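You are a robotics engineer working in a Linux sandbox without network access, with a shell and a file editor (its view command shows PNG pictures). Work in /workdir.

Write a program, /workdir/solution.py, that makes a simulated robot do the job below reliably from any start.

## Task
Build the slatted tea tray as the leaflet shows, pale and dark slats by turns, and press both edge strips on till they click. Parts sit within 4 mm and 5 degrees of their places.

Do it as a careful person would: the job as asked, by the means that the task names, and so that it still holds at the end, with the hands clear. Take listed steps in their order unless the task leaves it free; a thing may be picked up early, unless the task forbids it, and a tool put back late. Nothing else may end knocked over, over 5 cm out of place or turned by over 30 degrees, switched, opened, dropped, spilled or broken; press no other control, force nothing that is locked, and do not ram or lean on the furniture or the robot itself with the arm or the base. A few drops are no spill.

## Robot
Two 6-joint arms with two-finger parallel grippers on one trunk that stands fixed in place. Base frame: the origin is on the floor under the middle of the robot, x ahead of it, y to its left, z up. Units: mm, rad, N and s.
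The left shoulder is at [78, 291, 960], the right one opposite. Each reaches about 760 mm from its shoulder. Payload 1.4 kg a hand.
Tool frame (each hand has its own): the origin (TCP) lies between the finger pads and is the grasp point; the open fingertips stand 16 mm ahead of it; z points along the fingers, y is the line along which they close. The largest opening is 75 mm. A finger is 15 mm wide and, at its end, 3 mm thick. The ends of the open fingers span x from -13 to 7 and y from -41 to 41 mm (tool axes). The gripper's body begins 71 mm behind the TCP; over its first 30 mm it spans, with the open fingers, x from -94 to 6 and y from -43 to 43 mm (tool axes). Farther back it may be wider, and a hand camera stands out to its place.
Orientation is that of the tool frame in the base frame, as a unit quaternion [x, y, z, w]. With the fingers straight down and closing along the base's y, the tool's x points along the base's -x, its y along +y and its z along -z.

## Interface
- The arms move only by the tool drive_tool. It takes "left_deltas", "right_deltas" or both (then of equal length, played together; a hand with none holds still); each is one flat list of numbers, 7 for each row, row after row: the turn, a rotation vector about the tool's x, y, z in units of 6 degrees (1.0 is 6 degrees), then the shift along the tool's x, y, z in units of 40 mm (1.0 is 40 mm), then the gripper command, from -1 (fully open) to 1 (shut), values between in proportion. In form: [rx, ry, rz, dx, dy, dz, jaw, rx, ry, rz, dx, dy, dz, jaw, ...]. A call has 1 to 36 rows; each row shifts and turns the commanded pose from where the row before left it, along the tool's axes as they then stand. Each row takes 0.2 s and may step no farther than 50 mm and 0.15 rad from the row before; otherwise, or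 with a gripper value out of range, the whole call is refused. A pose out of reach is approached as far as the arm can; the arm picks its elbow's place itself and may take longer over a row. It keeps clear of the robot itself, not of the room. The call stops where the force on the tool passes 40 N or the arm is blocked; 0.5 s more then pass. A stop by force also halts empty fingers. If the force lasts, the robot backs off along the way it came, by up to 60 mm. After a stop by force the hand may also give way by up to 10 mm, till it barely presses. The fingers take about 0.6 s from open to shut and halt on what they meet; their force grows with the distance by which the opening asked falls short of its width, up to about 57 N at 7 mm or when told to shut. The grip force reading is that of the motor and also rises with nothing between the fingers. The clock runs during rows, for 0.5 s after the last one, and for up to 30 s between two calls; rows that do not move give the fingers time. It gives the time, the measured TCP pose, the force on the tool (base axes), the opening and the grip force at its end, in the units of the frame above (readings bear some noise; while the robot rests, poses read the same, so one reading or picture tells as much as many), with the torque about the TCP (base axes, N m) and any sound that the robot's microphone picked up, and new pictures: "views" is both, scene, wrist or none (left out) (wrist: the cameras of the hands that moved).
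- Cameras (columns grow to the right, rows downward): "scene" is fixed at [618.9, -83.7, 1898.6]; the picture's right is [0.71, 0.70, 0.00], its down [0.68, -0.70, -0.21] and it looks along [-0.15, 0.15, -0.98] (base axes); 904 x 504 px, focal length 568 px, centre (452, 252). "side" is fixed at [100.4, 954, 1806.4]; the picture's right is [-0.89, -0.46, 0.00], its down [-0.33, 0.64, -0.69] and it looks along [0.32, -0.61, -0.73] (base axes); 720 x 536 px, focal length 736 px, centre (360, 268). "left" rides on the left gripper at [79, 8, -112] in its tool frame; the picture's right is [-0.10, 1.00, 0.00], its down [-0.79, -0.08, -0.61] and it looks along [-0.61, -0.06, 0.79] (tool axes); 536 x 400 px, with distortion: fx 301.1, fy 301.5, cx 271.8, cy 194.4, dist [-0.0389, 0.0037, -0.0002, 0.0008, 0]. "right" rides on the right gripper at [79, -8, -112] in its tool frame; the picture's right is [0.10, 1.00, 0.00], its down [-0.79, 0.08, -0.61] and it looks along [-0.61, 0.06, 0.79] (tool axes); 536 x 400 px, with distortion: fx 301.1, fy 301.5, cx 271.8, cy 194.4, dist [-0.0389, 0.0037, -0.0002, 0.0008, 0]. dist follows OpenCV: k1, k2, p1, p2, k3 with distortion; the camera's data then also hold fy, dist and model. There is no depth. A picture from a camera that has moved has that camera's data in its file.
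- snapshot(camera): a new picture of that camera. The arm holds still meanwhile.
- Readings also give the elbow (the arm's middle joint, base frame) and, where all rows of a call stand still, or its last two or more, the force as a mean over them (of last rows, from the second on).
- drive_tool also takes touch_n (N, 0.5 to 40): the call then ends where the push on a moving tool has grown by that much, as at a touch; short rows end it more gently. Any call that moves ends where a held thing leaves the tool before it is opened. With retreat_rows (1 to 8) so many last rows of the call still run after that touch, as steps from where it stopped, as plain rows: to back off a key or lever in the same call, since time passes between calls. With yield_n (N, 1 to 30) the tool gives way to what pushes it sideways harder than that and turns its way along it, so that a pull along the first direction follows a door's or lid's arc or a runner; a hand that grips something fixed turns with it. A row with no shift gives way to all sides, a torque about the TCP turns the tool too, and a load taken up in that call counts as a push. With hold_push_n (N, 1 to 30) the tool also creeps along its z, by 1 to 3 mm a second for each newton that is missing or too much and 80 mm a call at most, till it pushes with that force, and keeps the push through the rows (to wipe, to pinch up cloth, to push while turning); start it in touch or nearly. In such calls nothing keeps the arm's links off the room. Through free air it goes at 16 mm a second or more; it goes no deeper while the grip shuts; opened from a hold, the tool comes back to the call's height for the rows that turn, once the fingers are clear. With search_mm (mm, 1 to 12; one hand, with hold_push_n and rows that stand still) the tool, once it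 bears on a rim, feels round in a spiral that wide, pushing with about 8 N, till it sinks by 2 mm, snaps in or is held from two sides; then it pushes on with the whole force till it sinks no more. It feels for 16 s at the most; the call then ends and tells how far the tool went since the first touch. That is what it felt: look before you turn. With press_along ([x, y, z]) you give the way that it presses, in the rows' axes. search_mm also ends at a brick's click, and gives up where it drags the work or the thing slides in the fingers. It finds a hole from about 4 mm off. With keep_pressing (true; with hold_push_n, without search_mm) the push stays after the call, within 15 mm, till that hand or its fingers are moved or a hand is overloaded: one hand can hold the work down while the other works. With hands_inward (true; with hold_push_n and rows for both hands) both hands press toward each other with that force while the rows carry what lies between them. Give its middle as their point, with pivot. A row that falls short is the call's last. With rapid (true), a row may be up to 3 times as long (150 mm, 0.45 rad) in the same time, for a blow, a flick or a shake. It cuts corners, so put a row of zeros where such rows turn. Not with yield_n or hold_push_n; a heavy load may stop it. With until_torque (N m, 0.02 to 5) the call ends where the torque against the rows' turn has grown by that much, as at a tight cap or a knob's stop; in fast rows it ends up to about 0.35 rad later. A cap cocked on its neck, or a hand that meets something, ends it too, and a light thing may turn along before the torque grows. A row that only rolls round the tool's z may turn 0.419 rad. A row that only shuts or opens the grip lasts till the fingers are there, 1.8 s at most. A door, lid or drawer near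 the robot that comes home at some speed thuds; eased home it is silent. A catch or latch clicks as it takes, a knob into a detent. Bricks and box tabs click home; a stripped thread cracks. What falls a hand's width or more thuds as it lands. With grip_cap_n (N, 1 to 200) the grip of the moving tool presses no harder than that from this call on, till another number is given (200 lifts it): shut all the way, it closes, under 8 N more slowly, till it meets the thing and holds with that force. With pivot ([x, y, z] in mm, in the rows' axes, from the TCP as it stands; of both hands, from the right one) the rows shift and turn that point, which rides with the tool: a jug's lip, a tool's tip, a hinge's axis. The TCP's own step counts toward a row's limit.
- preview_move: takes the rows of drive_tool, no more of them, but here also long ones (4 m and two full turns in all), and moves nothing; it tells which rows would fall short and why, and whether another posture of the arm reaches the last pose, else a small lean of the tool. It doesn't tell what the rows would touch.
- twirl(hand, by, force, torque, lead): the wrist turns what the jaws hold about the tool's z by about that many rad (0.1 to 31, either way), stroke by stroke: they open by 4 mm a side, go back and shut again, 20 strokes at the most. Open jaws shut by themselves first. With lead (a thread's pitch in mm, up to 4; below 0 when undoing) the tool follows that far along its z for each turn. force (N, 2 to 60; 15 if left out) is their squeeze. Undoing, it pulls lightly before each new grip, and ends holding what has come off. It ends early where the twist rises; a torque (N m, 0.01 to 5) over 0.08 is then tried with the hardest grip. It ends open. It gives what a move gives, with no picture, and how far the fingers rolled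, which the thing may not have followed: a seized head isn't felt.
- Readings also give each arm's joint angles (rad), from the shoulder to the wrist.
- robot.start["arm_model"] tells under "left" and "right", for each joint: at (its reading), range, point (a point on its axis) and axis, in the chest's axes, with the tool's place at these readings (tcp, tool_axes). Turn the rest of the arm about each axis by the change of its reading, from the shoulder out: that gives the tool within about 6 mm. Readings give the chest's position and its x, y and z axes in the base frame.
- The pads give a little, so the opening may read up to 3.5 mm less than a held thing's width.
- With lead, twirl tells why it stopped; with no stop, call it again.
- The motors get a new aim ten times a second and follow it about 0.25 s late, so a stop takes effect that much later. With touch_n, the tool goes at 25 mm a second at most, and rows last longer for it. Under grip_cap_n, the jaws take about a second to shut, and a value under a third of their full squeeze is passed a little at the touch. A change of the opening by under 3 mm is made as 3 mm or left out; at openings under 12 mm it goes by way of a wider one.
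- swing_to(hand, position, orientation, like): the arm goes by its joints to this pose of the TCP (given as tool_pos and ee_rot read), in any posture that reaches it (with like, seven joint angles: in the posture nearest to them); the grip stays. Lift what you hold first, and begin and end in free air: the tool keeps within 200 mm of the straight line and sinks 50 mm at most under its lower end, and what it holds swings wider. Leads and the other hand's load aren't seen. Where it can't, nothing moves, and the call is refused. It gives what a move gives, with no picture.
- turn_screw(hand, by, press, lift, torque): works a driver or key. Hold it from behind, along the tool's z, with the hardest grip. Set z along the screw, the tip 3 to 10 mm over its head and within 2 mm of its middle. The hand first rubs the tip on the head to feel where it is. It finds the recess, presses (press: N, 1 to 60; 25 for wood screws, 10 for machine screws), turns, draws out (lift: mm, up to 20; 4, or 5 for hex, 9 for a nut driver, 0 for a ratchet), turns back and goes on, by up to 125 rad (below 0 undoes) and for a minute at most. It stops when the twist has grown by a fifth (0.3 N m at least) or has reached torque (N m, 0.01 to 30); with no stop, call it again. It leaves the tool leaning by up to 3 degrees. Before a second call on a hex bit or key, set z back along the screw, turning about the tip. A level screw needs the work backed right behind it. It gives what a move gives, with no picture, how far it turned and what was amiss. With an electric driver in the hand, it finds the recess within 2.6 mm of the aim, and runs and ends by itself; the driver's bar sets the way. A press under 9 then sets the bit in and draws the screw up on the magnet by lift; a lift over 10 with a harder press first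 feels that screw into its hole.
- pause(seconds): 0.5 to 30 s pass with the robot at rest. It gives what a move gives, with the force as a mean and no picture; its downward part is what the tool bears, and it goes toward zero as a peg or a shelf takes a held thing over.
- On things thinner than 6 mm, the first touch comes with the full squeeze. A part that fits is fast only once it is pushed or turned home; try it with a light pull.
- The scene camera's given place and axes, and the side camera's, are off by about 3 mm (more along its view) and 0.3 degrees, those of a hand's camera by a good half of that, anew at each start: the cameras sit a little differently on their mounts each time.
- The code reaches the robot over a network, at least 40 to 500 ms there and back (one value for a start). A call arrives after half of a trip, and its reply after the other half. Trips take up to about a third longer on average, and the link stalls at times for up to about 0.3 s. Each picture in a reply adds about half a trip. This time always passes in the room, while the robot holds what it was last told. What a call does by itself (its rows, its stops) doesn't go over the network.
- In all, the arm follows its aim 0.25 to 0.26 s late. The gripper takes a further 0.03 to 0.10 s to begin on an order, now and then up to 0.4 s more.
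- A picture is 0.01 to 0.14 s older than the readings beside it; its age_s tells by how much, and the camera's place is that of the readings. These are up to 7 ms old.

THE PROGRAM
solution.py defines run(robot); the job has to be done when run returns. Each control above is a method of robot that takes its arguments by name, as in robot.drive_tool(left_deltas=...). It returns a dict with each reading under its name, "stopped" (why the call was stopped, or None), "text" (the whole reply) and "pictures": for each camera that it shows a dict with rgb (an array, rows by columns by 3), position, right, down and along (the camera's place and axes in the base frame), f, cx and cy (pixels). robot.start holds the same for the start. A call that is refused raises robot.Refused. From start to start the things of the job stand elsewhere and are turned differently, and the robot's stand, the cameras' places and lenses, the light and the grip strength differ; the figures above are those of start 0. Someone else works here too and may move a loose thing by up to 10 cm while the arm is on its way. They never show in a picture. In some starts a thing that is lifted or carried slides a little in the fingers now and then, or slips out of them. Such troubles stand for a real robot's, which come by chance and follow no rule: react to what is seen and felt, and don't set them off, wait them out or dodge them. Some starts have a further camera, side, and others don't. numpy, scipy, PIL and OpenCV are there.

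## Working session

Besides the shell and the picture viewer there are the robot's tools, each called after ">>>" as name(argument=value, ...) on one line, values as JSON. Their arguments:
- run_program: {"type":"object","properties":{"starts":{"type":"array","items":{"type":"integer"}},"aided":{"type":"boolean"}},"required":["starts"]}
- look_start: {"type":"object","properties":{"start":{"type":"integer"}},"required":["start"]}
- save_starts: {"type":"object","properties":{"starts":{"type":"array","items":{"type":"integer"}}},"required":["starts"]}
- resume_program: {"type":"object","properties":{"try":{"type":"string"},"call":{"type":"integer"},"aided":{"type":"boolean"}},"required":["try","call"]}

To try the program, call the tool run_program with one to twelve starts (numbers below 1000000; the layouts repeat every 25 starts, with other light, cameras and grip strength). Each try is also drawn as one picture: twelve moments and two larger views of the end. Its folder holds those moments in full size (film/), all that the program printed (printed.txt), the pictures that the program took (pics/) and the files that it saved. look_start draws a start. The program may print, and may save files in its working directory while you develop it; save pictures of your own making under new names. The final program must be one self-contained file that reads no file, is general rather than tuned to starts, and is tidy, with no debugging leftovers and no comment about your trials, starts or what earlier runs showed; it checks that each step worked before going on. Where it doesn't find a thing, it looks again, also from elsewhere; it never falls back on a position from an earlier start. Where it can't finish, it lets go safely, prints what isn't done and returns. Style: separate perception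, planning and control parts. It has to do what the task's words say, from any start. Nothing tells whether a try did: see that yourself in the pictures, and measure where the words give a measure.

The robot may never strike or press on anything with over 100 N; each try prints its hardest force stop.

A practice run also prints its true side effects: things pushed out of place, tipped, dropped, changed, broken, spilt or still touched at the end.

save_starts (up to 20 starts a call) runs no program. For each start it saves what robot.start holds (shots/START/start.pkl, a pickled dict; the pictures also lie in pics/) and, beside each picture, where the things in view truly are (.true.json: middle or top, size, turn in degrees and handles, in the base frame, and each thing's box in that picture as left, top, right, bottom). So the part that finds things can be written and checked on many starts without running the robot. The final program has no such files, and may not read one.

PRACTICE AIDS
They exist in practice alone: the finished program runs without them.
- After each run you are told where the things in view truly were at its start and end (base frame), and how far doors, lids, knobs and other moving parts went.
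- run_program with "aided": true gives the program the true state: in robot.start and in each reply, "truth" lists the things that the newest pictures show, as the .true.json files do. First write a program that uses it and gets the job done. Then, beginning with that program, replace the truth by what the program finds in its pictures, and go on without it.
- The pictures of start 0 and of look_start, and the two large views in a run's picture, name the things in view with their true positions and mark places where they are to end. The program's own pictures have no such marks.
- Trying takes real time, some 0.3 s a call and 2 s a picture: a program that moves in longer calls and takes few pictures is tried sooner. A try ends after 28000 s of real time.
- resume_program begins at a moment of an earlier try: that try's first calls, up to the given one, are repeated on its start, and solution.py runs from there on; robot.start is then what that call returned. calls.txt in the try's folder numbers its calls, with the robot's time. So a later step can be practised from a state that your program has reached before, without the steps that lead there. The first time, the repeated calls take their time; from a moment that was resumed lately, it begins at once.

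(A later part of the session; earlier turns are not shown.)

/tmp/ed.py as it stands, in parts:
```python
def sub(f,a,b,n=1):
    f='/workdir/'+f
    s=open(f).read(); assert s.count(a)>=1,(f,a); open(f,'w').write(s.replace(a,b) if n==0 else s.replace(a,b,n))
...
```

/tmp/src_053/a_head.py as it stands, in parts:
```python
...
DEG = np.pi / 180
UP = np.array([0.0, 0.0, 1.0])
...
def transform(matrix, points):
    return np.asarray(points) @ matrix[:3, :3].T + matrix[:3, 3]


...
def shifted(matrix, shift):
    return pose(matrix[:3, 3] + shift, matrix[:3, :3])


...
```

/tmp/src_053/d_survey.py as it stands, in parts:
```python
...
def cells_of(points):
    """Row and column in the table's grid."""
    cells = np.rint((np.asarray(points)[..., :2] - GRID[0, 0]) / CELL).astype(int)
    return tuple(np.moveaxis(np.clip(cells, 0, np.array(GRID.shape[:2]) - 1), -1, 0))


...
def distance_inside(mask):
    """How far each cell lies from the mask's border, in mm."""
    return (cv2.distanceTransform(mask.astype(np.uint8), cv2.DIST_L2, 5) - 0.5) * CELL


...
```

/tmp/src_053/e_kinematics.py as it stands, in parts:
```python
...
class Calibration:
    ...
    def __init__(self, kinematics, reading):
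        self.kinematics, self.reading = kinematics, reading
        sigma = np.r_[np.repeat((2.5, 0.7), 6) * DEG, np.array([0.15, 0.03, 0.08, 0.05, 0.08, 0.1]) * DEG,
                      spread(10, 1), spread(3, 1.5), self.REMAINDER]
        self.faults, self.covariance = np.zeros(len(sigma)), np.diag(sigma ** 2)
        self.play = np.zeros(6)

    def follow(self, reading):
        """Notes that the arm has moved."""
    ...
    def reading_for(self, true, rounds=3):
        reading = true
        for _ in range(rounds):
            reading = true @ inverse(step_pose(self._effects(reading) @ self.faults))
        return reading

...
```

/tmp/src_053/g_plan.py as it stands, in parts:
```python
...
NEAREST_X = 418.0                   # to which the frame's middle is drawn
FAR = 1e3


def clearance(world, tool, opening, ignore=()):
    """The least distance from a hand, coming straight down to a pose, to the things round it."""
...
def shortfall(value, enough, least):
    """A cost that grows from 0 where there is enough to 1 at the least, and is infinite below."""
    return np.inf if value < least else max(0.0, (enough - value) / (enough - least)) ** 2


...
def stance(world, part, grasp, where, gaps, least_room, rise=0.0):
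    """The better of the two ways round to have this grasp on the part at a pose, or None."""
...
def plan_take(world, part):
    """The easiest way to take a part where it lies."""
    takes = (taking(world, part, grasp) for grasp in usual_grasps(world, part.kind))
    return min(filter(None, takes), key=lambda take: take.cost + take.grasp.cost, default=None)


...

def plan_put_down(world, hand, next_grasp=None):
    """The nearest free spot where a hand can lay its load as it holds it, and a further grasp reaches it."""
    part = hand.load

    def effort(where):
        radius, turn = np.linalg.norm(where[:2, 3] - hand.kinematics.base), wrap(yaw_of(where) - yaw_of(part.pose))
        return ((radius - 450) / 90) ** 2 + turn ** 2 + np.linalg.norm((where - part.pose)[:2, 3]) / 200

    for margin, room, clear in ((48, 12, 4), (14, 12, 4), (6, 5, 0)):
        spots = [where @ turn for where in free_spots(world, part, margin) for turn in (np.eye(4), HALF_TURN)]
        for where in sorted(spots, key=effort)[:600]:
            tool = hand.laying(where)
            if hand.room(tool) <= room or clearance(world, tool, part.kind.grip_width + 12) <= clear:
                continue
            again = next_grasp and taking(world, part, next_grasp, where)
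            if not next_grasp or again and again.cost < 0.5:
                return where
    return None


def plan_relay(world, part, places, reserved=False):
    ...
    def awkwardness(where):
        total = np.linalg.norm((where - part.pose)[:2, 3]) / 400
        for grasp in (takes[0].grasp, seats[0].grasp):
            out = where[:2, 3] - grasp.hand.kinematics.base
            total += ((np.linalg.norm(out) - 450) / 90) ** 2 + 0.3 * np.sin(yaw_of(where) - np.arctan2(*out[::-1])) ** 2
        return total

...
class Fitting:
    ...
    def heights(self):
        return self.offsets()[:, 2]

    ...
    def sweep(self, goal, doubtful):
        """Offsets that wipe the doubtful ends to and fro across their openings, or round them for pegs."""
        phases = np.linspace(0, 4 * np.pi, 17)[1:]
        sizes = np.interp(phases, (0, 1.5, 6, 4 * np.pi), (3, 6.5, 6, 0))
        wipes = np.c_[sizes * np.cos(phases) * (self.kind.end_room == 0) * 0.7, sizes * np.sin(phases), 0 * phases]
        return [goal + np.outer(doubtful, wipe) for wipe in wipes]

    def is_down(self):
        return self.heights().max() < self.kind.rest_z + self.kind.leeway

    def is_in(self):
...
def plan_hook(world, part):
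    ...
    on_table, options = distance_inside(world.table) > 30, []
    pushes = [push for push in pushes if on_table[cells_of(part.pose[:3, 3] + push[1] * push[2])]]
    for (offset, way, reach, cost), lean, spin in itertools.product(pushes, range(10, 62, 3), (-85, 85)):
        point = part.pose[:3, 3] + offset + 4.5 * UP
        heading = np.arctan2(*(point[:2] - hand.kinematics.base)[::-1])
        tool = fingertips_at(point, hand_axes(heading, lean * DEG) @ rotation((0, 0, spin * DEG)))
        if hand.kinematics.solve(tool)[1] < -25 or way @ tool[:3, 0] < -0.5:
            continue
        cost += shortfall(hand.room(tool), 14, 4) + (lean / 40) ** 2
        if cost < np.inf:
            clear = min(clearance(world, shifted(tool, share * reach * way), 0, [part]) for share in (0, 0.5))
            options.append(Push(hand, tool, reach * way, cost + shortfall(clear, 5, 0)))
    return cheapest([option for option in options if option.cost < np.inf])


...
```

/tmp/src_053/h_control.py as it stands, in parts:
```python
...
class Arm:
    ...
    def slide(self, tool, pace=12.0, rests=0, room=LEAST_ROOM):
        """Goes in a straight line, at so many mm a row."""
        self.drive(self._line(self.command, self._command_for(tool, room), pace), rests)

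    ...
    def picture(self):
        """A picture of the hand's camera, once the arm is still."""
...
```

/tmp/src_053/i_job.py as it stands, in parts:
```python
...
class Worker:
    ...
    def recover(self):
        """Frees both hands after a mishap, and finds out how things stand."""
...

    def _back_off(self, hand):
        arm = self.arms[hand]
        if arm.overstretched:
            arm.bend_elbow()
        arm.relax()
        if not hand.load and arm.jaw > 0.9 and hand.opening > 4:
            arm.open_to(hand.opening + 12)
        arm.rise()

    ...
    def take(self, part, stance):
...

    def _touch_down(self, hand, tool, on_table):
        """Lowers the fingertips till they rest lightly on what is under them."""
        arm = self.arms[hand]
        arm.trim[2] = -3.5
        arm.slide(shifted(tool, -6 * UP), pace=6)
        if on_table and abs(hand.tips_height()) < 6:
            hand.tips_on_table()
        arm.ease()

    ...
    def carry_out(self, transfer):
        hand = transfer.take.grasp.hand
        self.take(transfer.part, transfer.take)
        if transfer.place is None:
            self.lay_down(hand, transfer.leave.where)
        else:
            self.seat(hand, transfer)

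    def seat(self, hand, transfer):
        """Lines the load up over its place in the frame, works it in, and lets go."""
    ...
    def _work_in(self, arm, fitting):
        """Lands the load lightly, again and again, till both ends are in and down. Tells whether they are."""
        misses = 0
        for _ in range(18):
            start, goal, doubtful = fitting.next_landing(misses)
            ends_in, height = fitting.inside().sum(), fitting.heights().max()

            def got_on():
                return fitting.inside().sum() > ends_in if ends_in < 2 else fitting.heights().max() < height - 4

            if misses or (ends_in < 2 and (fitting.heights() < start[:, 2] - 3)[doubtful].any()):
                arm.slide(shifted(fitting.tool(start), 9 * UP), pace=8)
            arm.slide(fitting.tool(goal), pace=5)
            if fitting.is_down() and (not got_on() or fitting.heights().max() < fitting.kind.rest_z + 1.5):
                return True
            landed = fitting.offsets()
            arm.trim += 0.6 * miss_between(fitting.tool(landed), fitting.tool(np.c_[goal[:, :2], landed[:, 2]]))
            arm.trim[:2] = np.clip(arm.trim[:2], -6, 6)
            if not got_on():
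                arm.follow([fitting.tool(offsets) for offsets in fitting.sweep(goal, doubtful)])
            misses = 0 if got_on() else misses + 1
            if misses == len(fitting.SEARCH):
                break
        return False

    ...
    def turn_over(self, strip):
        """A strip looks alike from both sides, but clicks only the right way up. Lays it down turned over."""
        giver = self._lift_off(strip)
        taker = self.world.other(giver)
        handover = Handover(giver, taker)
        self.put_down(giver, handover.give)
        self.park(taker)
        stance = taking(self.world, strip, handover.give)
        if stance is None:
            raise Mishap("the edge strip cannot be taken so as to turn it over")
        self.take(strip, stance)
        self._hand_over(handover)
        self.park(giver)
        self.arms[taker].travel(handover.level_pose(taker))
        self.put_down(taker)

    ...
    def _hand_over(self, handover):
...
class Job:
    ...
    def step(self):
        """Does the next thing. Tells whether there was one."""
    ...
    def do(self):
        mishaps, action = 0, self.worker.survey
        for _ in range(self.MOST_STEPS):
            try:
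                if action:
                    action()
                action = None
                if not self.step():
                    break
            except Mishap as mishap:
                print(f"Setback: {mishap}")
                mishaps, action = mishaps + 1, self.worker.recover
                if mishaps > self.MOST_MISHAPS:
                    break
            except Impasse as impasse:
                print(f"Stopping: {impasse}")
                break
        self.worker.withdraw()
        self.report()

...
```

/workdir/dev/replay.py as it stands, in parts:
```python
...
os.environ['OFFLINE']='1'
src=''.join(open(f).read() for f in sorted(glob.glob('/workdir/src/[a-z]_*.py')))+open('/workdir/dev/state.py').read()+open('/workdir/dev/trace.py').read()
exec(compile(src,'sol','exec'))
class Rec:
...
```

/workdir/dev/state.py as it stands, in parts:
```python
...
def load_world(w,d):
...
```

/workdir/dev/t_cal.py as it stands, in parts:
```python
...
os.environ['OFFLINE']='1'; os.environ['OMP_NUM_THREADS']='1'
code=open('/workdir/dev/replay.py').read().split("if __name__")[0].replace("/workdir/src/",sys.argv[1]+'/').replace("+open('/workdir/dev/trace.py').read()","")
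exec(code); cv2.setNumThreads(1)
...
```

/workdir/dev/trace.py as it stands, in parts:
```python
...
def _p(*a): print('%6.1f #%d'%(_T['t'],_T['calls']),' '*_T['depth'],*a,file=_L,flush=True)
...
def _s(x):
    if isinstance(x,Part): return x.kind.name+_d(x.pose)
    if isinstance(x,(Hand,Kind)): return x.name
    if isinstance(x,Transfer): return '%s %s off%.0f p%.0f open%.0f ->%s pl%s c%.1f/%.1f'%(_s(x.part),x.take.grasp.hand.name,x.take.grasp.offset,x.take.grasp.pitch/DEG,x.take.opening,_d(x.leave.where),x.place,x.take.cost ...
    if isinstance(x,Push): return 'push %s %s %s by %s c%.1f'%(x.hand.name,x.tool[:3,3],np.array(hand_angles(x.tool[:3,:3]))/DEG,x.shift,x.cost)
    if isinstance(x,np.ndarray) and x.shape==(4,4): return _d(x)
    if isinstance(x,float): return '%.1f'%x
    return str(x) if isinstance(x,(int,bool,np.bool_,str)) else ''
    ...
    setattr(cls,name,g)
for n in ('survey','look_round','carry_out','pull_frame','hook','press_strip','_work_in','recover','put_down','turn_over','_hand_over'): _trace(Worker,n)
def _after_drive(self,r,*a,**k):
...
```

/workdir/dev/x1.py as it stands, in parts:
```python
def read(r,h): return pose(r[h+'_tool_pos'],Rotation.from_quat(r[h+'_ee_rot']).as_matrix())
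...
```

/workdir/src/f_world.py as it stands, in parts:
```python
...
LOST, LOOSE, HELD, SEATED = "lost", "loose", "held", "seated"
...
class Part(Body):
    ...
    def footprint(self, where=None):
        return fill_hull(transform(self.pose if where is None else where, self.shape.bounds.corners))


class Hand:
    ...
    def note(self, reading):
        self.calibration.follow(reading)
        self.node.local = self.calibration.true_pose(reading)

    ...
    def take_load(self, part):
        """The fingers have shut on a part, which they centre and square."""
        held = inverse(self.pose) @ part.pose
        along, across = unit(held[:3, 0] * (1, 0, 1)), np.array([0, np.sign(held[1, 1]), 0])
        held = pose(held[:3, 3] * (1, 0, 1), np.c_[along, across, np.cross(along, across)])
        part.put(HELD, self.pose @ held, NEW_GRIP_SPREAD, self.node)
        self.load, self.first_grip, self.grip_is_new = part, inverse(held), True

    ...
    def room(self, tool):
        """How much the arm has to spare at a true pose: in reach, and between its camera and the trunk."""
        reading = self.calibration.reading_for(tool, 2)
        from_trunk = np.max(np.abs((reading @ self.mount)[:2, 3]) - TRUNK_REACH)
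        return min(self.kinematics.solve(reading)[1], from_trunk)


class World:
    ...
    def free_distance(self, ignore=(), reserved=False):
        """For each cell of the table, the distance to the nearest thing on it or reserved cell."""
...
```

```bash
cd /workdir; cat > dev/stat_strip.py <<'E'
import glob,re,sys
import numpy as np
for d in sorted(glob.glob('/workdir/runs/05[123]*')):
    try: L=open(d+'/trace.txt').read().split('\n')
    except: continue
    cur=None
    for i,l in enumerate(L):
        if 'carry_out' in l: cur=l if 'edge strip' in l and 'plNone' not in l else None; n=0
        if not cur: continue
        if '_work_in' in l: n=0
        if ' . ' in l: n+=1
        if 'LOOK' in l and ' off[' in l:
            o=np.array(re.search(r' off\[([^\]]*)\]',l)[1].split(),float)
            if o[2]<11:
                prev=[x for x in L[i-3:i] if ' . ' in x][-1]
                p=np.array(re.findall(r'\[([^\]]*)\]',prev)[-1].split(),float) if 'room' not in prev else np.zeros(6)
                print(d[-12:],n,'felt',p[[2,5]],'seen',o[[2,5]],end=' ')
        if 'LOOK' in l and ' seat[' in l:
            o=np.array(re.search(r' seat\[([^\]]*)\]',l)[1].split(),float); print('let go',o[[2,5]]); cur=None
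E
python3 dev/stat_strip.py
```

```text
/051_start14 4 felt [1.1 3. ] seen [2.4 1.7] let go [2.7 1.7]
/051_start14 19 felt [-1.4  4.2] seen [2.1 1.8] let go [2.  1.7]
/051_start14 9 felt [-1.1  4.2] seen [0.3 1.5] let go [0.2 0.5]
/051_start14 4 felt [1.  3.1] seen [2.  2.8] let go [1.9 1.7]
s/051_start2 3 felt [-1.7  4.1] seen [1.  2.1] let go [1.7 1.6]
s/051_start2 5 felt [1.1 4.2] seen [1.5 4.1] let go [1.6 1.6]
s/051_start2 8 felt [-2.1  4.1] seen [0.3 1.2] let go [0.1 0.2]
s/051_start2 4 felt [-0.1  2.5] seen [1.1 2.3] let go [1.5 1.4]
/051_start21 3 felt [1.2 3.8] seen [2.4 4.5] let go [2.2 1.5]
/051_start21 7 felt [1.1 4.9] seen [2.  5.3] /051_start21 6 felt [1.2 5. ] seen [1.4 5.1] let go [1.6 1.7]
/051_start21 5 felt [-1.8  0.7] seen [0.  0.2] let go [ 0.2 -0.2]
/051_start21 14 felt [10.4 19.4] seen [ 8.8 17.6] /051_start21 5 felt [-0.2  1.9] seen [1.2 1.6] let go [1.4 1.3]
s/051_start9 4 felt [0.3 3.6] seen [1.5 2.6] let go [2.2 1.7]
s/051_start9 12 felt [ 9.6 17.1] seen [ 9.2 16.2] s/051_start9 4 felt [0.2 3.8] seen [1.3 4.1] let go [1.3 1.6]
s/051_start9 5 felt [-1.4  1.7] seen [0.5 0.4] let go [0.2 0.1]
s/051_start9 16 felt [-1.8  5.1] seen [1.7 2.2] let go [1.5 1.4]
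052_start150 3 felt [1.7 1.8] seen [2.  2.2] let go [1.4 1.6]
052_start150 3 felt [1.4 2.7] seen [1.7 3.5] let go [1.2 1.5]
052_start151 5 felt [-2.   4.8] seen [0.7 1.6] let go [1.  1.2]
052_start151 12 felt [10.  17.7] seen [ 9.1 16.3] 052_start151 12 felt [11.2 19.7] seen [10.2 18.5] 052_start151 4 felt [0.3 4.6] seen [1.2 3.6] let go [1.3 1.6]
052_start153 3 felt [-1.5  3.4] seen [1.4 1.8] let go [2.1 1.4]
052_start153 4 felt [0.2 4.8] seen [1.4 4.2] let go [1.5 1.7]
052_start154 15 felt [ 9.4 17.9] seen [ 9.3 17.8] 052_start154 5 felt [0.2 1.7] seen [1.3 1.9] let go [1.2 1.5]
052_start154 3 felt [0.3 1.9] seen [0.9 1.4] let go [0.9 1.2]
052_start155 2 felt [0.5 2.5] seen [1.4 1.4] let go [1.9 1.5]
052_start155 3 felt [1.4 3.7] seen [4.1 1.8] let go [1.1 1.7]
052_start156 4 felt [-2.1  2.9] seen [0.8 1.7] let go [1.5 1.3]
052_start156 14 felt [ 8.5 16. ] seen [ 8.3 14.8] 052_start156 15 felt [ 8.9 15.6] seen [ 8.3 15.2] 052_start156 6 felt [-1.3  4.3] seen [1.7 3.6] let go [1.5 1.8]
052_start157 4 felt [-0.5  3.7] seen [1.4 2.4] let go [1.9 1.8]
052_start157 12 felt [ 9.5 17.7] seen [ 9.4 17. ] 052_start157 12 felt [ 8.7 17.2] seen [ 8.2 15.7] 052_start157 15 felt [ 9.  17.4] seen [ 8.8 16.5] 052_start157 4 felt [1.2 4.7] seen [1.1 3. ] let go [1.3 1.6]
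052_start160 4 felt [0.9 2.4] seen [1.6 1.6] let go [1.7 1.5]
052_start160 12 felt [12.  20.3] seen [10.9 19. ] 052_start160 8 felt [1.8 5. ] seen [2.7 4.6] let go [1.5 1.7]
052_start161 8 felt [-0.6  4.7] seen [4.1 1.5] let go [0.9 1.2]
052_start161 5 felt [0.8 0.4] seen [1.7 1.3] let go [1.2 1.6]
052_start162 4 felt [0.9 1.8] seen [1.5 2.5] let go [1.2 1.5]
052_start162 4 felt [0.4 3.5] seen [4.  1.8] let go [1.5 1.6]
052_start163 3 felt [1.4 2.7] seen [1.5 2.4] let go [1.7 1.5]
052_start163 5 felt [0.8 3.4] seen [1.7 3.9] let go [1.7 1.7]
052_start165 5 felt [-0.7  2.8] seen [0.6 1.6] let go [1.2 1.5]
052_start165 3 felt [1.4 4.5] seen [1.2 4. ] let go [1.3 1.6]
053_start151 9 felt [-1.   3.5] seen [1.1 1.8] let go [1.3 1.4]
053_start151 34 felt [-0.1  5.2] seen [1.5 4. ] let go [1.5 1.8]
053_start155 14 felt [-1.6  4.1] seen [1.2 1.8] let go [2.1 1.6]
053_start155 8 felt [1.2 2.5] seen [3.6 1.5] let go [1.2 1.7]
053_start157 16 felt [-0.1  4.7] seen [1.  3.3] let go [1.4 1.5]
053_start157 12 felt [10.1 18.5] seen [ 9.8 17.3] 053_start157 5 felt [1.  1.9] seen [1.4 1.9] let go [1.5 1.6]
053_start161 4 felt [3.5 4.5] seen [8.  1.5] 053_start161 4 felt [0.6 1.8] seen [2.6 1.5] let go [1.4 1.3]
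053_start161 11 felt [11.4 19.8] seen [10.6 18.9] 053_start161 4 felt [-1.2  2.8] seen [2.2 1.7] let go [1.2 1.6]
053_start166 4 felt [1.8 1. ] seen [2.2 1.2] let go [0.7 1.3]
053_start166 5 felt [2.  1.6] seen [2.6 1.8] let go [1.1 1.7]
053_start167 7 felt [-0.7  2.2] seen [1.  1.4] let go [1.7 1.3]
053_start167 10 felt [0.8 5. ] seen [4.4 3.1] let go [1.7 1.8]
053_start169 3 felt [0.8 0.7] seen [1.7 1.3] let go [1.3 1.1]
053_start169 3 felt [-0.2  1.4] seen [1.2 2.5] let go [1.2 1.7]
053_start170 3 felt [0.7 3.4] seen [1.4 2.3] let go [1.4 1.5]
053_start171 6 felt [-1.5  4.2] seen [1.2 1.9] let go [2.  1.5]
053_start171 4 felt [1.7 4.7] seen [1.3 6.9] 053_start171 6 felt [0.  4.8] seen [3.8 2.3] let go [1.5 1.7]
053_start172 4 felt [0.7 2.6] seen [2.2 1.8] let go [2.2 1.6]
053_start172 4 felt [0.8 4.5] seen [1.2 4.8] let go [1.4 1.6]
053_start173 13 felt [11.4 19.1] seen [10.2 16.8] 053_start173 5 felt [-0.6  3.6] seen [0.7 1.8] let go [0.9 1.5]
053_start173 12 felt [-1.2  3.6] seen [0.4 2.8] let go [0.9 1.2]
```

```bash
cd /workdir; cat > /tmp/e1.py <<'E'
import sys; sys.path.insert(0,'/workdir/dev')
from ed import *
# seating: a sweep that lets the load drop home ends the work
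sub('src/g_plan.py','''    def is_down(self):
        return self.heights().max() < self.kind.rest_z + self.kind.leeway
''','''    def still_to_go(self):
        return self.heights().max() - self.kind.rest_z

    def is_down(self):
        return self.still_to_go() < self.kind.leeway
''')
sub('src/i_job.py','''(not got_on() or fitting.heights().max() < fitting.kind.rest_z + 1.5):''','''(not got_on() or fitting.still_to_go() < 1.5):''')
sub('src/i_job.py','''                arm.follow([fitting.tool(offsets) for offsets in fitting.sweep(goal, doubtful)])
''','''                arm.follow([fitting.tool(offsets) for offsets in fitting.sweep(goal, doubtful)])
                if fitting.still_to_go() < 4:
                    return True
''')
# hook: keep the elbow further from straight
sub('src/g_plan.py','''        cost += shortfall(hand.room(tool), 14, 4) + (lean / 40) ** 2
''','''        room = hand.room(tool)
        cost += shortfall(room, 14, 4) + 0.5 * shortfall(room, 30, 4) + (lean / 40) ** 2
''')
# lifting away from the table's edge
sub('src/g_plan.py','''def plan_put_down(world, hand, next_grasp=None):''','''def plan_inward(world, hand):
    """A shift just over the table that takes a hand's load away from the table's edge, or None."""
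    part, inside, free = hand.load, distance_inside(world.table), world.free_distance()
    outline = transform(part.pose, part.shape.points)

    def margin(shift):
        return min(inside[cells_of(outline + shift)].min(), SAFE_FROM_EDGE)

    def is_free(shift):
        tool = shifted(hand.pose, shift)
        return (free[cells_of(outline + shift)].min() > 10 and hand.room(tool) > 9
                and clearance(world, tool, hand.opening) > 3)

    shifts = []
    for heading in np.arange(0, 2 * np.pi, 45 * DEG) if margin(0) < SAFE_FROM_EDGE - 10 else ():
        steps = np.outer(np.arange(10, 51, 10), (np.cos(heading), np.sin(heading), 0))
        shifts += itertools.takewhile(is_free, steps) if margin(steps[0]) > margin(0) else ()
    return max(shifts, key=lambda shift: margin(shift) - 0.2 * np.linalg.norm(shift), default=None)


def plan_put_down(world, hand, next_grasp=None):''')
sub('src/g_plan.py','''FAR = 1e3
''','''SAFE_FROM_EDGE = 60.0               # of the table, for a part that is lifted
FAR = 1e3
''')
sub('src/i_job.py','''    def _touch_down(self, hand, tool, on_table):''','''    def pick_up(self, part, stance):
        """Takes a part from the table, and draws it away from the table's edge before it goes up."""
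        hand = stance.grasp.hand
        self.take(part, stance)
        shift, raised = plan_inward(self.world, hand), shifted(hand.pose, 12 * UP)
        if shift is not None:
            self.arms[hand].slide(raised, pace=8)
            self.arms[hand].slide(shifted(raised, shift))

    def _touch_down(self, hand, tool, on_table):''')
sub('src/i_job.py','''        self.take(transfer.part, transfer.take)''','''        self.pick_up(transfer.part, transfer.take)''')
sub('src/i_job.py','''        self.take(strip, stance)
        self._hand_over(handover)''','''        self.pick_up(strip, stance)
        self._hand_over(handover)''')
# recalibration when setbacks pile up
sub('src/e_kinematics.py','''        self.faults, self.covariance = np.zeros(len(sigma)), np.diag(sigma ** 2)
        self.play = np.zeros(6)
''','''        self.faults, self.play = np.zeros(len(sigma)), np.zeros(6)
        self.first_covariance = np.diag(sigma ** 2)
        self.covariance = self.first_covariance.copy()

    def doubt(self):
        """Makes the faults as uncertain again as they were before the first picture."""
        self.covariance = self.first_covariance.copy()
''')
sub('src/i_job.py','''    def _back_off(self, hand):''','''    def recalibrate(self):
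        """Recovers without trusting what the hands have learnt of their own places."""
        for hand in self.world.hands:
            hand.calibration.doubt()
        self.calibrated = False
        self.recover()

    def _back_off(self, hand):''')
E
python3 /tmp/e1.py; grep -n "def cells_of" -A8 src/*.py; grep -n "def distance_inside" -A6 src/*.py; grep -n "class Shape" -A25 src/a_head.py
```

```text
src/d_survey.py:11:def cells_of(points):
src/d_survey.py-12-    """Row and column in the table's grid."""
src/d_survey.py-13-    cells = np.rint((np.asarray(points)[..., :2] - GRID[0, 0]) / CELL).astype(int)
src/d_survey.py-14-    return tuple(np.moveaxis(np.clip(cells, 0, np.array(GRID.shape[:2]) - 1), -1, 0))
src/d_survey.py-15-
src/d_survey.py-16-
src/d_survey.py-17-def fill_hull(points):
src/d_survey.py-18-    mask = np.zeros(GRID.shape[:2], np.uint8)
src/d_survey.py-19-    corners = np.rint((points[:, 1::-1] - GRID[0, 0, ::-1]) / CELL * 16).astype(np.int32)
src/d_survey.py:23:def distance_inside(mask):
src/d_survey.py-24-    """How far each cell lies from the mask's border, in mm."""
src/d_survey.py-25-    return (cv2.distanceTransform(mask.astype(np.uint8), cv2.DIST_L2, 5) - 0.5) * CELL
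src/d_survey.py-26-
src/d_survey.py-27-
src/d_survey.py-28-def grown(mask, margin):
src/d_survey.py-29-    return distance_inside(~mask) <= margin
129:class Shape:
130-    """A union of solids, with points along its edges that can be sought in pictures."""
131-
132-    def __init__(self, solids, spacing=None):
133-        self.solids = solids
134-        corners = np.vstack([solid.corners for solid in solids])
135-        self.low, self.high = corners.min(axis=0), corners.max(axis=0)
136-        self.bounds = box(*zip(self.low - 0.1, self.high + 0.1), None)
137-        self.points = np.zeros((0, 3))
138-        if spacing:
139-            self._sample_edges(spacing)
140-
141-    def _sample_edges(self, spacing):
142-        found = []
143-        for solid in self.solids:
144-            for start, end, first, second in solid.edges():
145-                length = np.linalg.norm(end - start)
146-                if length < 1.0:
147-                    continue
148-                count = int(np.ceil(length / spacing))
149-                along = (end - start) / length
150-                points = start + np.outer((np.arange(count) + 0.5) / count, end - start)
151-                bare = np.ones(count, bool)
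152-                for normal, other in ((first, second), (second, first)):
153-                    probes = points + 0.1 * (normal - unit(other - normal * (other @ normal)))
154-                    for neighbour in self.solids:
```

```bash
cd /workdir; cat > /tmp/e2.py <<'E'
import sys; sys.path.insert(0,'/workdir/dev')
from ed import *
sub('src/i_job.py','shifted(hand.pose, 12 * UP)\n        if shift','shifted(hand.pose, 18 * UP)\n        if shift')
sub('src/i_job.py','''        mishaps, action = 0, self.worker.survey
''','''        mishaps, in_a_row, action = 0, 0, self.worker.survey
''')
sub('src/i_job.py','''                if not self.step():
                    break
            except Mishap as mishap:
                print(f"Setback: {mishap}")
                mishaps, action = mishaps + 1, self.worker.recover
''','''                if not self.step():
                    break
                in_a_row = 0
            except Mishap as mishap:
                print(f"Setback: {mishap}")
                mishaps, in_a_row = mishaps + 1, in_a_row + 1
                action = self.worker.recover if in_a_row % 3 else self.worker.recalibrate
''')
sub('dev/trace.py',"'recover','put_down'","'recover','recalibrate','put_down'")
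open('/workdir/dev/trace.py','a').write('''_pin=plan_inward
def plan_inward(*a):
    t=time.time(); r=_pin(*a)
    if r is not None: _p('INWARD',r,'%.2fs'%(time.time()-t))
    return r
''')
E
python3 /tmp/e2.py; python3 dev/build.py; python3 dev/lint.py; cat dev/replay.py | head -40; grep -n "def dump_world" -A25 dev/*.py | head -60
```

```text
2520 lines
unused ['_', '__len__', 'run']
undefined []
long []
# replay.py run [look numbers...]: re-fits recorded looks with the present code; overlays in /tmp/rp/
import sys,glob,pickle,os
os.environ['OFFLINE']='1'
src=''.join(open(f).read() for f in sorted(glob.glob('/workdir/src/[a-z]_*.py')))+open('/workdir/dev/state.py').read()+open('/workdir/dev/trace.py').read()
exec(compile(src,'sol','exec'))
class Rec:
    def __init__(s,run):
        s.dir=glob.glob('/workdir/runs/%s*'%run)[0]
        s.start,s.looks,s.end=pickle.load(open(s.dir+'/looks.pkl','rb')); s.pics=None
        s.worker=Worker(type('R',(),{'start':s.start})); s.w=s.worker.world
    def load(s,n):
        if s.pics is None:
            s.pics={}
            for f in glob.glob(s.dir+'/pics/*.png'):
                s.pics[int(cv2.imread(f).sum())]=f
        d,pics,lw=s.looks[n-1]; w=s.w; load_world(w,d)
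        return {h:dict(pics[h.name],rgb=cv2.imread(s.pics[pics[h.name]['rgb']])[...,::-1].copy()) for h in w.hands if h.name in pics},None if lw is None else w.parts[lw]
if __name__=='__main__':
    r=Rec(sys.argv[1]); os.makedirs('/tmp/rp',exist_ok=True); os.chdir('/tmp/rp')
    for n in map(int,sys.argv[2:]) if sys.argv[2:] else range(1,len(r.looks)+1):
        _T['n']=n-1; r.w.look(*r.load(n))
dev/state.py:1:def dump_world(w):
dev/state.py-2-    nodes=[None,w.frame.node]+[h.node for h in w.hands]
dev/state.py-3-    return dict(parts=[(p.state,p.node.local,p.sigma,nodes.index(p.node.parent),p.place) for p in w.parts],clicked=[p.clicked for p in w.parts],
dev/state.py-4-      hands=[(h.calibration.faults.copy(),h.calibration.covariance.copy(),h.calibration.play,h.calibration.reading,h.opening,w.parts.index(h.load) if h.load else None,h.camera.local) for h in w.hands],
dev/state.py-5-      cams={k:(n.local,n.mean,n.covariance) for k,n in w.cameras.items()},
dev/state.py-6-      masks=[None if m is None else np.packbits(m) for m in (w.table,w.foreign,w.ground)])
dev/state.py-7-def load_world(w,d):
dev/state.py-8-    nodes=[None,w.frame.node]+[h.node for h in w.hands]
dev/state.py-9-    for p,(st,loc,sg,par,pl) in zip(w.parts,d['parts']):
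dev/state.py-10-        p.state,p.sigma,p.node.parent,p.place=st,sg,nodes[par],pl; p.confirmed=True; p.node.expect(loc,sg)
dev/state.py-11-    for h,(f,c,pl,r,o,l,cam) in zip(w.hands,d['hands']):
dev/state.py-12-        k=h.calibration; k.faults,k.covariance,k.play,k.reading=f.copy(),c.copy(),pl,r; h.opening=o; h.load=None if l is None else w.parts[l]
dev/state.py-13-        h.node.local=k.true_pose(r); h.camera.local=cam; h.first_grip=None if l is None else inverse(h.load.node.local)
dev/state.py-14-    for p,c in zip(w.parts,d.get('clicked',[])): p.clicked=c
dev/state.py-15-    for k,(l,m,c) in d['cams'].items(): w.cameras[k].local=l
dev/state.py-16-    w.table,w.foreign,w.ground=[None if m is None else np.unpackbits(m)[:GRID.shape[0]*GRID.shape[1]].reshape(GRID.shape[:2])>0 for m in d['masks']]
dev/state.py-17-def overlay(views,outlines,scale=1.5):
dev/state.py-18-    ims=[]
dev/state.py-19-    for v in views.values():
dev/state.py-20-        im=np.clip(v.image,0,255).astype(np.uint8)[...,::-1].copy(); im=cv2.resize(im,None,fx=scale,fy=scale)
dev/state.py-21-        for o in outlines:
dev/state.py-22-            if o.view is v:
dev/state.py-23-                for q,w,e in zip(o.geometry()[1],o.weights,o.misses()):
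dev/state.py-24-                    cv2.circle(im,tuple(int(c) for c in ((q+0.5)*scale-0.5)*16),14,(0,255,0) if w>0 and abs(e)<0.6 else (255,255,0) if w>0 and abs(e)<1.2 else (0,0,255),-1,cv2.LINE_AA,4)
dev/state.py-25-        ims.append(im)
dev/state.py-26-    return np.hstack(ims)
```

```bash
cd /workdir; cat > /tmp/t_in.py <<'E'
import sys
sys.argv=['x']
__name__='x'
exec(open('/workdir/dev/replay.py').read())
for run,ns in (('053_start170',(7,12,20,30)),('053_start151',(7,14,30)),('053_start173',(7,14,24)),('053_start155',(7,14,24))):
    r=Rec(run); w=r.w
    for n in ns:
        d=r.looks[n-1][0]; load_world(w,d)
        if any(h.load for h in w.hands): continue
        for k,p in enumerate(w.parts):
            load_world(w,d)
            if p.state!=LOOSE or p is w.frame: continue
            m=distance_inside(w.table)[p.footprint()].min()
            if m>50: continue
            st=plan_take(w,p)
            if not st: continue
            h=st.grasp.hand; p.node.local=st.where; h.note(h.calibration.reading_for(st.tool)); h.opening=p.kind.grip_width; h.take_load(p)
            t=time.time(); s=_pin(w,h)
            print(run,n,_s(p),'margin %.0f'%m,s,'%.2f'%(time.time()-t))
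E
python3 /tmp/t_in.py
```

```text
053_start170 7 edge strip(392.5 72.9 740.0|-88.5) margin 28 [30.  0.  0.] 0.01
053_start170 7 bearer(509.2 338.8 740.0|-0.1) margin 22 [40.  0.  0.] 0.01
053_start170 7 bearer(515.8 293.9 740.0|-4.2) margin 28 [30.  0.  0.] 0.01
053_start170 7 pale slat(384.9 -209.6 740.0|86.9) margin 28 [35.4 35.4  0. ] 0.02
053_start170 7 pale slat(463.9 -214.9 740.0|-88.5) margin 50 [ 0. 10.  0.] 0.01
053_start170 12 edge strip(372.1 109.2 740.0|-90.0) margin 10 [50.  0.  0.] 0.02
053_start170 12 bearer(509.2 339.4 740.0|0.0) margin 22 [40.  0.  0.] 0.01
053_start170 12 bearer(515.9 294.5 740.0|-4.1) margin 28 [30.  0.  0.] 0.01
053_start170 12 pale slat(384.1 -209.7 740.0|87.1) margin 28 [35.4 35.4  0. ] 0.02
053_start170 12 pale slat(463.9 -214.9 740.0|-88.6) margin 50 [ 0. 10.  0.] 0.01
053_start151 7 edge strip(347.8 -5.0 740.0|-94.6) margin 34 [7.1 7.1 0. ] 0.00
053_start151 7 pale slat(341.1 -308.0 740.0|74.0) margin 22 [7.1 7.1 0. ] 0.00
053_start151 7 pale slat(451.2 -341.0 740.0|83.6) margin 20 [ 0. 40.  0.] 0.01
053_start151 14 edge strip(330.1 420.6 740.0|90.2) margin 15 [ -0. -20.   0.] 0.02
053_start151 14 edge strip(349.5 -5.5 740.0|-94.7) margin 34 [14.1 14.1  0. ] 0.01
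053_start151 14 pale slat(340.4 -308.1 740.0|74.1) margin 22 [7.1 7.1 0. ] 0.00
053_start151 14 pale slat(451.5 -340.9 740.0|83.4) margin 20 [ 0. 40.  0.] 0.01
053_start151 30 edge strip(330.7 420.6 740.0|90.1) margin 15 [ -0. -20.   0.] 0.02
053_start151 30 pale slat(341.0 -308.2 740.0|74.3) margin 22 [7.1 7.1 0. ] 0.00
053_start151 30 pale slat(451.5 -340.9 740.0|83.5) margin 20 [ 0. 40.  0.] 0.01
053_start173 7 edge strip(357.3 168.2 740.0|-92.7) margin 38 [10.  0.  0.] 0.01
053_start173 7 pale slat(358.4 -174.6 740.0|76.3) margin 32 [21.2 21.2  0. ] 0.01
053_start173 14 edge strip(364.9 590.1 740.0|104.7) margin 14 [ 7.1 -7.1  0. ] 0.01
053_start173 14 edge strip(357.9 168.0 740.0|-92.5) margin 38 [21.2 21.2  0. ] 0.01
053_start173 14 pale slat(357.9 -174.7 740.0|76.3) margin 28 [14.1 14.1  0. ] 0.01
053_start173 24 edge strip(365.7 590.3 740.0|104.7) margin 14 [ 7.1 -7.1  0. ] 0.00
053_start173 24 edge strip(360.1 168.0 740.0|-92.3) margin 38 [14.1 14.1  0. ] 0.01
053_start173 24 pale slat(358.3 -174.5 740.0|76.4) margin 32 [14.1 14.1  0. ] 0.01
053_start155 7 edge strip(338.4 155.5 740.0|-90.4) margin 34 [30.  0.  0.] 0.01
053_start155 7 pale slat(347.9 -158.2 740.0|85.5) margin 44 [14.1 14.1  0. ] 0.01
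053_start155 14 edge strip(338.3 155.6 740.0|-90.1) margin 34 [30.  0.  0.] 0.01
053_start155 14 pale slat(347.1 -158.2 740.0|85.6) margin 44 [14.1 14.1  0. ] 0.01
053_start155 24 edge strip(488.0 435.4 740.0|-0.0) margin 50 [10.  0.  0.] 0.01
053_start155 24 edge strip(473.7 487.7 740.0|-0.4) margin 38 [30.  0.  0.] 0.01
053_start155 24 pale slat(348.0 -158.5 740.0|85.4) margin 44 [14.1 14.1  0. ] 0.01
```

```bash
cd /workdir; ls -t dev | head -50; for f in dev/t_plan*.py dev/sim*.py; do [ -f $f ] && { echo "== $f"; head -70 $f; }; done
```

```text
trace.py
stat_strip.py
stat_slip.py
t_cal.py
t_first.py
dry.py
stat_take.py
lmiss.py
wmatch.py
noside.py
state.py
summ.py
lint.py
x_survey.py
zoom.py
x_press.py
mkres.py
x_fric.py
shapefit.py
show.sh
replay.py
b
ed.py
x1.py
tour.pkl
tourfit.py
test_survey.py
tour.py
lib.py
build.py
fing.py
lay.py
top.py
err1.py
geo2.pkl
geo2.py
geo1.pkl
geo1.py
crop.py
explore_head.py
kin0.py
mont.py
base.py
```

```bash
cd /workdir; cat dev/dry.py; cat dev/build.py; nproc
```

```text
exec(open('/workdir/dev/replay.py').read().split("if __name__")[0])
import os
_p=lambda *a:None
sys.path.insert(0,'/workdir/dev'); from lay import things
from multiprocessing import Pool
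NAME={'frame':'tea tray frame','bearer':'notched bearer'}
def world_for(s):
    if s<12:
        r=Rec('018_start%d/'%s if 0 else '018_start%d'%s); r.dir='/workdir/runs/018_start%d'%s
        st,_,end=pickle.load(open(r.dir+'/looks.pkl','rb')); job=Job(type('R',(),{'start':st})); load_world(job.world,end); job.world.table=np.pad(job.world.table[1:-1,1:-1],1); return job
    st=pickle.load(open('/workdir/shots/%d/start.pkl'%s,'rb')); job=Job(type('R',(),{'start':st})); w=job.world
    w.survey([w.fixed_view(c,st['pictures'][c]) for c in w.cameras])
    T=things(s); got=[]
    for p in w.parts:
        for t in T:
            c=np.array(t['centre'][:2])
            if t['name']==NAME.get(p.kind.name,p.kind.name) and all(np.linalg.norm(c-g)>8 for g in got):
                got.append(c); p.put(LOOSE,flat_pose(*c,740,t.get('yaw',0)*DEG),lying(1,1)); break
    pan=w.parts[1].pose; edge=GRID[...,1][w.table].min()
    w.table=(GRID[...,0]>(340 if s==20 else 295))&(GRID[...,1]>edge)
    w.foreign&=((GRID[...,0]>w.frame.pose[0,3]+115)&(GRID[...,1]>w.frame.pose[1,3]-190))|(GRID[...,1]>pan[1,3]+90)
    w.foreign|=(GRID[...,1]>pan[1,3]+110)
    return job
def dry(s):
    job=world_for(s); w=job.world; k=job.worker; log=[]; t0=time.time(); ims=[]
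    def draw():
        im=np.full(GRID.shape[:2]+(3,),60,np.uint8); im[w.table]=(200,200,200); im[w.foreign]=(150,100,100)
        for p in w.those(LOOSE): im[p.footprint()]=COLOURS[p.kind.material][::-1]
        im=im[:200,90:470][::-1,::-1].copy(); cv2.putText(im,'%d'%s,(3,14),0,0.5,(0,255,255)); ims.append(im)
    def carry(t):
        g=t.take.grasp; n=t.part.kind.name; n={'edge strip':'S','drip pan':'PAN','bearer':'B','pale slat':'p','dark slat':'d'}[n]
        r=min(g.hand.room(t.take.tool),g.hand.room(t.leave.tool))
        log.append('%s%s%s'%(n,'>(%d,%d|%d)'%(*t.leave.where[:2,3],yaw_of(t.leave.where)/DEG) if t.place is None else t.place,'' if r>20 and g.pitch<26*DEG else '[p%d r%d]'%(g.pitch/DEG+.1,r)))
        if t.place is None: t.part.put(LOOSE,t.leave.where,lying(1,1))
        else: t.part.put(SEATED,t.leave.where,lying(1,1),w.frame.node); t.part.place=t.place; t.part.confirmed=True
    def pull(goal):
        if plan_pull(w,goal) is None: raise Mishap('no pull')
        log.append('PULL(%d,%d)'%tuple(goal[:2,3])); w.frame.put(LOOSE,shifted(goal,(4,0,0)),lying(1,1)); draw()
    def hook(p,push):
        push=plan_hook(w,p)
        if push is None: raise Mishap('no hook')
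        log.append('hook:%s%.1f'%(p.kind.name[:6],push.cost)); p.put(LOOSE,shifted(p.pose,push.shift*0.85),lying(1,1))
    def press(p): p.clicked=True
    k.carry_out,k.pull_frame,k.hook,k.press_strip=carry,pull,hook,press
    draw(); log.append('F(%d,%d)'%tuple(w.frame.pose[:2,3]))
    try:
        for _ in range(40):
            if not job.step(): break
    except Mishap as e: log.append('!!'+str(e))
    return '%d: %s (%.0fs)'%(s,' '.join(log),time.time()-t0),ims[int(os.environ.get('IM',-1))]
S=[int(a) for a in sys.argv[1:]] or range(25)
with Pool(4) as P: R=P.map(dry,S,1)
for l,_ in R: print(l)
ims=[i for _,i in R]; ims+=[ims[0]*0]*(-len(ims)%5)
cv2.imwrite('/tmp/lay.png',np.vstack([np.hstack(ims[k:k+5]) for k in range(0,len(ims),5)]))
import sys,glob
src=''.join(open(f).read() for f in sorted(glob.glob('/workdir/src/[a-z]_*.py')))
for extra in sys.argv[1:]: src+='\n\n'+open(extra).read()
open('/workdir/solution.py','w').write(src); compile(src,'solution.py','exec'); print(len(src.split('\n')),'lines')
2
```

```bash
cd /workdir; timeout 560 python3 dev/dry.py > /tmp/dry_before.txt 2>&1; cut -c1-260 /tmp/dry_before.txt
```

```text
0: F(543,104) S>(346,580|90) PAN0 S>(508,382|0) PULL(419,104) B0 B1 p3 p2 p1[p30 r16] p>(400,-104|-15) p0 d2 hook:dark s1.2 d1 d>(400,-104|14)[p47 r16] d0 S0 S1 (16s)
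1: F(568,10) S>(316,10|-90) S>(364,10|-90) PULL(496,10) PAN0 S>(508,292|0) S>(508,346|0) PULL(420,10) B0 B1 p0 p1 p2 p3 d1 hook:dark s0.4 d0 hook:dark s2.3 hook:dark s0.5 d2 S1 S0 (31s)
2: F(575,83) S>(318,83|-90) S>(366,83|-90) PULL(499,83) PAN0 S>(508,382|0) S>(490,436|0) PULL(419,83) B0 B1 p0 p1 p2 p>(400,-122|-15) p3 d0 hook:dark s0.9 d1 hook:dark s3.2 d>(418,-122|0)[p47 r17] d2 S0 S1 (30s)
3: F(587,96) PAN0[p30 r26] S>(490,418|14) S>(472,472|14) PULL(419,106) B0 B1 p0 p3 p2 p1[p30 r20] d2 hook:dark s0.5 d1 hook:dark s2.8 hook:dark s2.0 d>(400,-86|0) d0 S0 S1 (25s)
4: F(575,135) S>(318,135|-90) S>(366,135|-90) PULL(499,130) PAN0 S>(472,436|14) S>(454,490|14) PULL(419,130) B0 B1 p0 p1 p2[p30 r13] p>(400,-68|0) p3 d0 hook:dark s0.8 d1[p30 r19] hook:dark s3.5 d>(400,-68|0)[p47 r17] d2 S0 S1 (31s)
5: F(573,136) PAN0[p30 r22] S>(490,436|0) S>(472,490|0) PULL(421,126) B0 B1 p0 p1[p15 r19] p2[p30 r22] p>(400,-68|0) p3 d0 hook:dark s0.5 d1 hook:dark s2.5 hook:dark s0.5 d>(400,-68|0) d2 S0 S1 (24s)
6: F(582,36) S>(318,36|-90) S>(366,36|-90) PULL(502,36) PAN0 S>(508,328|0) S>(508,382|0) PULL(418,36) B0 B1 p0 p1 p2 p3[p30 r19] d0 hook:dark s0.2 d1 hook:dark s3.2 hook:dark s2.1 d2[p30 r19] S1 S0 (30s)
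7: F(546,-59) S>(316,-59|-90) S>(364,-59|90) PULL(498,-59) PAN0[p35 r28] S>(454,220|0) S>(454,274|0) PULL(418,-59) B0 B1 p1 p2 p3 p0 d2 hook:dark s0.3 d1 hook:dark s1.4 hook:dark s0.4 d0 S0 S1[p30 r23] (34s)
8: F(567,31) S>(526,-356|0) PULL(495,31) PAN0 S>(508,364|0) PULL(419,36) B0 B1 p0 p1 p2 p3[p30 r18] d0 hook:dark s0.2 d1 d>(364,-194|-45)[p38 r23] d2 S1 S0 (17s)
9: F(588,25) S>(322,25|-90) S>(370,25|-90) PULL(504,25) PAN0 S>(508,346|0) S>(490,400|0) PULL(420,25) B0 B1 p2 p3 p1 p0[p30 r17] d1 hook:dark s0.2 d2 hook:dark s2.7 hook:dark s1.2 d0 S0 S1 (33s)
10: F(547,28) S>(364,526|90) S>(580,-356|0) PULL(419,28) PAN0 B0 B1 p2 p3 p1 p0[p30 r14] d1 hook:dark s0.3 d2 hook:dark s1.0 d0[p25 r17] S0 S1 (18s)
11: F(557,57) S>(364,544|90) PAN0[p30 r29] S>(508,346|0) PULL(421,57) B0 B1 p2 p3 p0 p1 d2 hook:dark s0.4 d1 hook:dark s0.8 d0[p30 r22] S0 S1 (20s)
12: F(566,27) S>(322,27|-90) S>(370,27|-90) PULL(502,27) PAN0 S>(508,346|0) S>(490,400|0) PULL(422,27) B0 B1 p2 p3 p1 p0[p30 r20] d2 hook:dark s0.3 d1 hook:dark s1.3 d0 S0 S1 (34s)
13: F(564,-10) S>(322,-10|-90) S>(370,-10|-90) PULL(504,-10) PAN0 S>(508,292|0) S>(508,346|0) PULL(420,-10) B0 B1 p1 p2 p3 p0 d1 hook:dark s0.2 d2 hook:dark s3.0 hook:dark s2.1 d0[p30 r19] S0 S1 (32s)
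14: F(582,18) S>(322,18|-90) S>(370,18|-90) PULL(502,18) PAN0 S>(508,346|0) S>(490,400|0) PULL(422,18) B0 B1 p0 p1 p2 p3[p30 r24] d1 hook:dark s0.4 d0 d>(400,238|14)[p47 r13] d2 S1 S0 (30s)
15: F(543,47) PAN0[p30 r28] S>(508,328|0) S>(508,382|0) PULL(419,47) B0 B1 p2 p3 p1 p>(382,-158|-15) p0 d1 hook:dark s0.2 d2 d>(382,-158|-15)[p43 r28] d0 S0 S1 (20s)
16: F(554,51) PAN0[p35 r26] S>(508,328|0) S>(508,382|0) PULL(422,51) B0 B1 p2 p3 p1 p>(382,-158|-15) p0 d2 hook:dark s2.0 d1 d>(364,-194|-45)[p47 r14] d0[p25 r19] S0 S1 (20s)
17: F(569,-87) S>(322,-87|-90) S>(370,-87|-90) PULL(505,-47) PAN0[p30 r26] S>(472,238|0) S>(472,292|0) PULL(421,-52) B0 B1 p1 p2 p3 p0 d0[p15 r13] hook:dark s0.3 d1 hook:dark s3.3 d>(508,-338|0)[p47 r23] d2 S0 S1 (30s)
18: F(543,148) PAN0 S>(472,472|14) S>(454,526|14) PULL(419,128) B0 B1 p0 p3 p2 p>(400,-68|0) p1 d2 hook:dark s1.1 d1[p30 r23] hook:dark s1.5 hook:dark s0.3 d0[p30 r18] S0 S1 (29s)
19: F(586,83) S>(322,83|-90) S>(370,83|-90) PULL(502,83) PAN0 S>(508,382|0) S>(490,436|0) PULL(422,83) B0 B1 p3 p2 p1[p30 r28] p>(400,-122|-15) p0 d2 hook:dark s0.4 d1 d>(400,-122|0)[p47 r26] d0 S0 S1 (32s)
20: F(643,108) S>(366,108|-90) S>(414,108|-90) PULL(547,98) PAN0 S>(508,382|0) S>(508,436|0) PULL(443,98) B0 B1 p3 p2 p1[p30 r15] p>(436,-104|-15) p0 d2 hook:dark s1.4 d1 hook:dark s2.6 hook:dark s0.5 d>(436,-104|-15) d0 S0 S1 (33s)
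21: F(551,47) PAN0[p30 r29] S>(508,328|0) S>(508,382|0) PULL(419,47) B0 B1 p2 p3 p1 p>(382,-158|-15) p0 d1 hook:dark s0.4 d2 hook:dark s2.4 hook:dark s0.5 d0 S0 S1 (23s)
22: F(572,61) S>(322,61|-90) S>(370,61|-90) PULL(504,61) PAN0 S>(508,346|0) S>(490,400|0) PULL(420,56) B0 B1 p2 p3 p1 p>(382,-140|0) p0[p20 r19] d2 hook:dark s1.9 d1 hook:dark s7.2 hook:dark s1.8 hook:dark s0.5 d0[p30 r24] S0 S1 (27s)
23: F(568,89) S>(322,89|-90) S>(370,89|-90) PULL(504,89) PAN0 S>(508,382|0) S>(490,436|0) PULL(420,89) B0 B1 p3 p2 p1[p30 r24] p>(400,-104|0) p0 d2 hook:dark s0.6 d1 d>(418,-104|0)[p47 r18] d0 S0 S1 (24s)
24: F(550,100) PAN0 S>(490,418|14) S>(472,472|14) PULL(422,100) B0 B1 p3 p2 p1[p30 r21] p>(400,-104|-15) p0 d2 d1[p30 r18] hook:dark s2.9 hook:dark s2.0 d0[p30 r21] S0 S1 (10s)
```

```bash
cd /workdir; cat > /tmp/e3.py <<'E'
import sys; sys.path.insert(0,'/workdir/dev')
from ed import *
s=open('/workdir/src/g_plan.py').read()
a=s.index('def plan_inward('); b=s.index('def plan_put_down(')
s=s[:a]+'''def edge_risk(world, where):
    """A cost for a part whose middle lies so near the table's edge that it could fall off if it slipped."""
    return 4 * shortfall(max(world.edge_distance[cells_of(where[:3, 3])], 0), 70, 0)


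def plan_inward(world, hand):
    """A shift just over the table that takes a hand's load away from the table's edge, as far as there is room."""
    part, free = hand.load, world.free_distance()

    def is_free(shift):
        tool = shifted(hand.pose, shift)
        return (free[part.footprint(shifted(part.pose, shift))].min() > 10 and hand.room(tool) > 9
                and clearance(world, tool, hand.opening) > 3)

    shifts = [np.zeros(3)]
    for heading in np.arange(0, 2 * np.pi, 45 * DEG) if edge_risk(world, part.pose) > 0.2 else ():
        shifts += itertools.takewhile(is_free, np.outer((10, 20, 30, 40, 50), (np.cos(heading), np.sin(heading), 0)))
    return min(shifts, key=lambda shift: edge_risk(world, shifted(part.pose, shift)) + np.linalg.norm(shift) / 200)


'''+s[b:]
open('/workdir/src/g_plan.py','w').write(s)
sub('src/g_plan.py','''SAFE_FROM_EDGE = 60.0               # of the table, for a part that is lifted
''','')
sub('src/g_plan.py','''        return ((radius - 450) / 90) ** 2 + turn ** 2 + np.linalg.norm((where - part.pose)[:2, 3]) / 200
''','''        way = np.linalg.norm((where - part.pose)[:2, 3])
        return ((radius - 450) / 90) ** 2 + turn ** 2 + way / 200 + edge_risk(world, where)
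''')
sub('src/g_plan.py','''        total = np.linalg.norm((where - part.pose)[:2, 3]) / 400
''','''        total = np.linalg.norm((where - part.pose)[:2, 3]) / 400 + edge_risk(world, where)
''')
sub('src/i_job.py','''        if shift is not None:
            self.arms[hand].slide(raised, pace=8)''','''        if shift.any():
            self.arms[hand].slide(raised, pace=8)''')
sub('dev/trace.py',"if r is not None: _p('INWARD'","if r.any(): _p('INWARD'")
E
python3 /tmp/e3.py; grep -n "distance_inside(world.table)\|distance_inside(self.table)\|self.table\|world.table" src/*.py
```

```text
src/d_survey.py:63:        self.table_colour = self._table_colour(sample)
src/d_survey.py:90:        red, light, blue = np.log(colours / self.table_colour).astype(np.float32).transpose(2, 0, 1)
src/f_world.py:139:        self.overview = self.table = self.ground = None
src/f_world.py:185:                self.table = self.overview.table_top() if self.table is None else self.table
src/f_world.py:201:            found = top.find(kind, len(lost), self.known(), self.table, materials) if lost else ()
src/f_world.py:215:        self.foreign &= grown(distance_inside(~explained & (distance_inside(self.table) > 12)) > 5, 8)
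src/f_world.py:216:        self.ground = (distance_inside(self.table) > 6) & ~self.foreign
src/g_plan.py:167:    free = np.minimum(world.free_distance([part], reserved) - margin, distance_inside(world.table) - 12)
src/g_plan.py:329:    free = np.minimum(world.free_distance([strip]) - 14, distance_inside(world.table) - 9)
src/g_plan.py:346:    gaps += [(distance_inside(world.table), 10, 3), (distance_inside(~world.foreign), 10, 3)]
src/g_plan.py:427:    on_table, options = distance_inside(world.table) > 30, []
```

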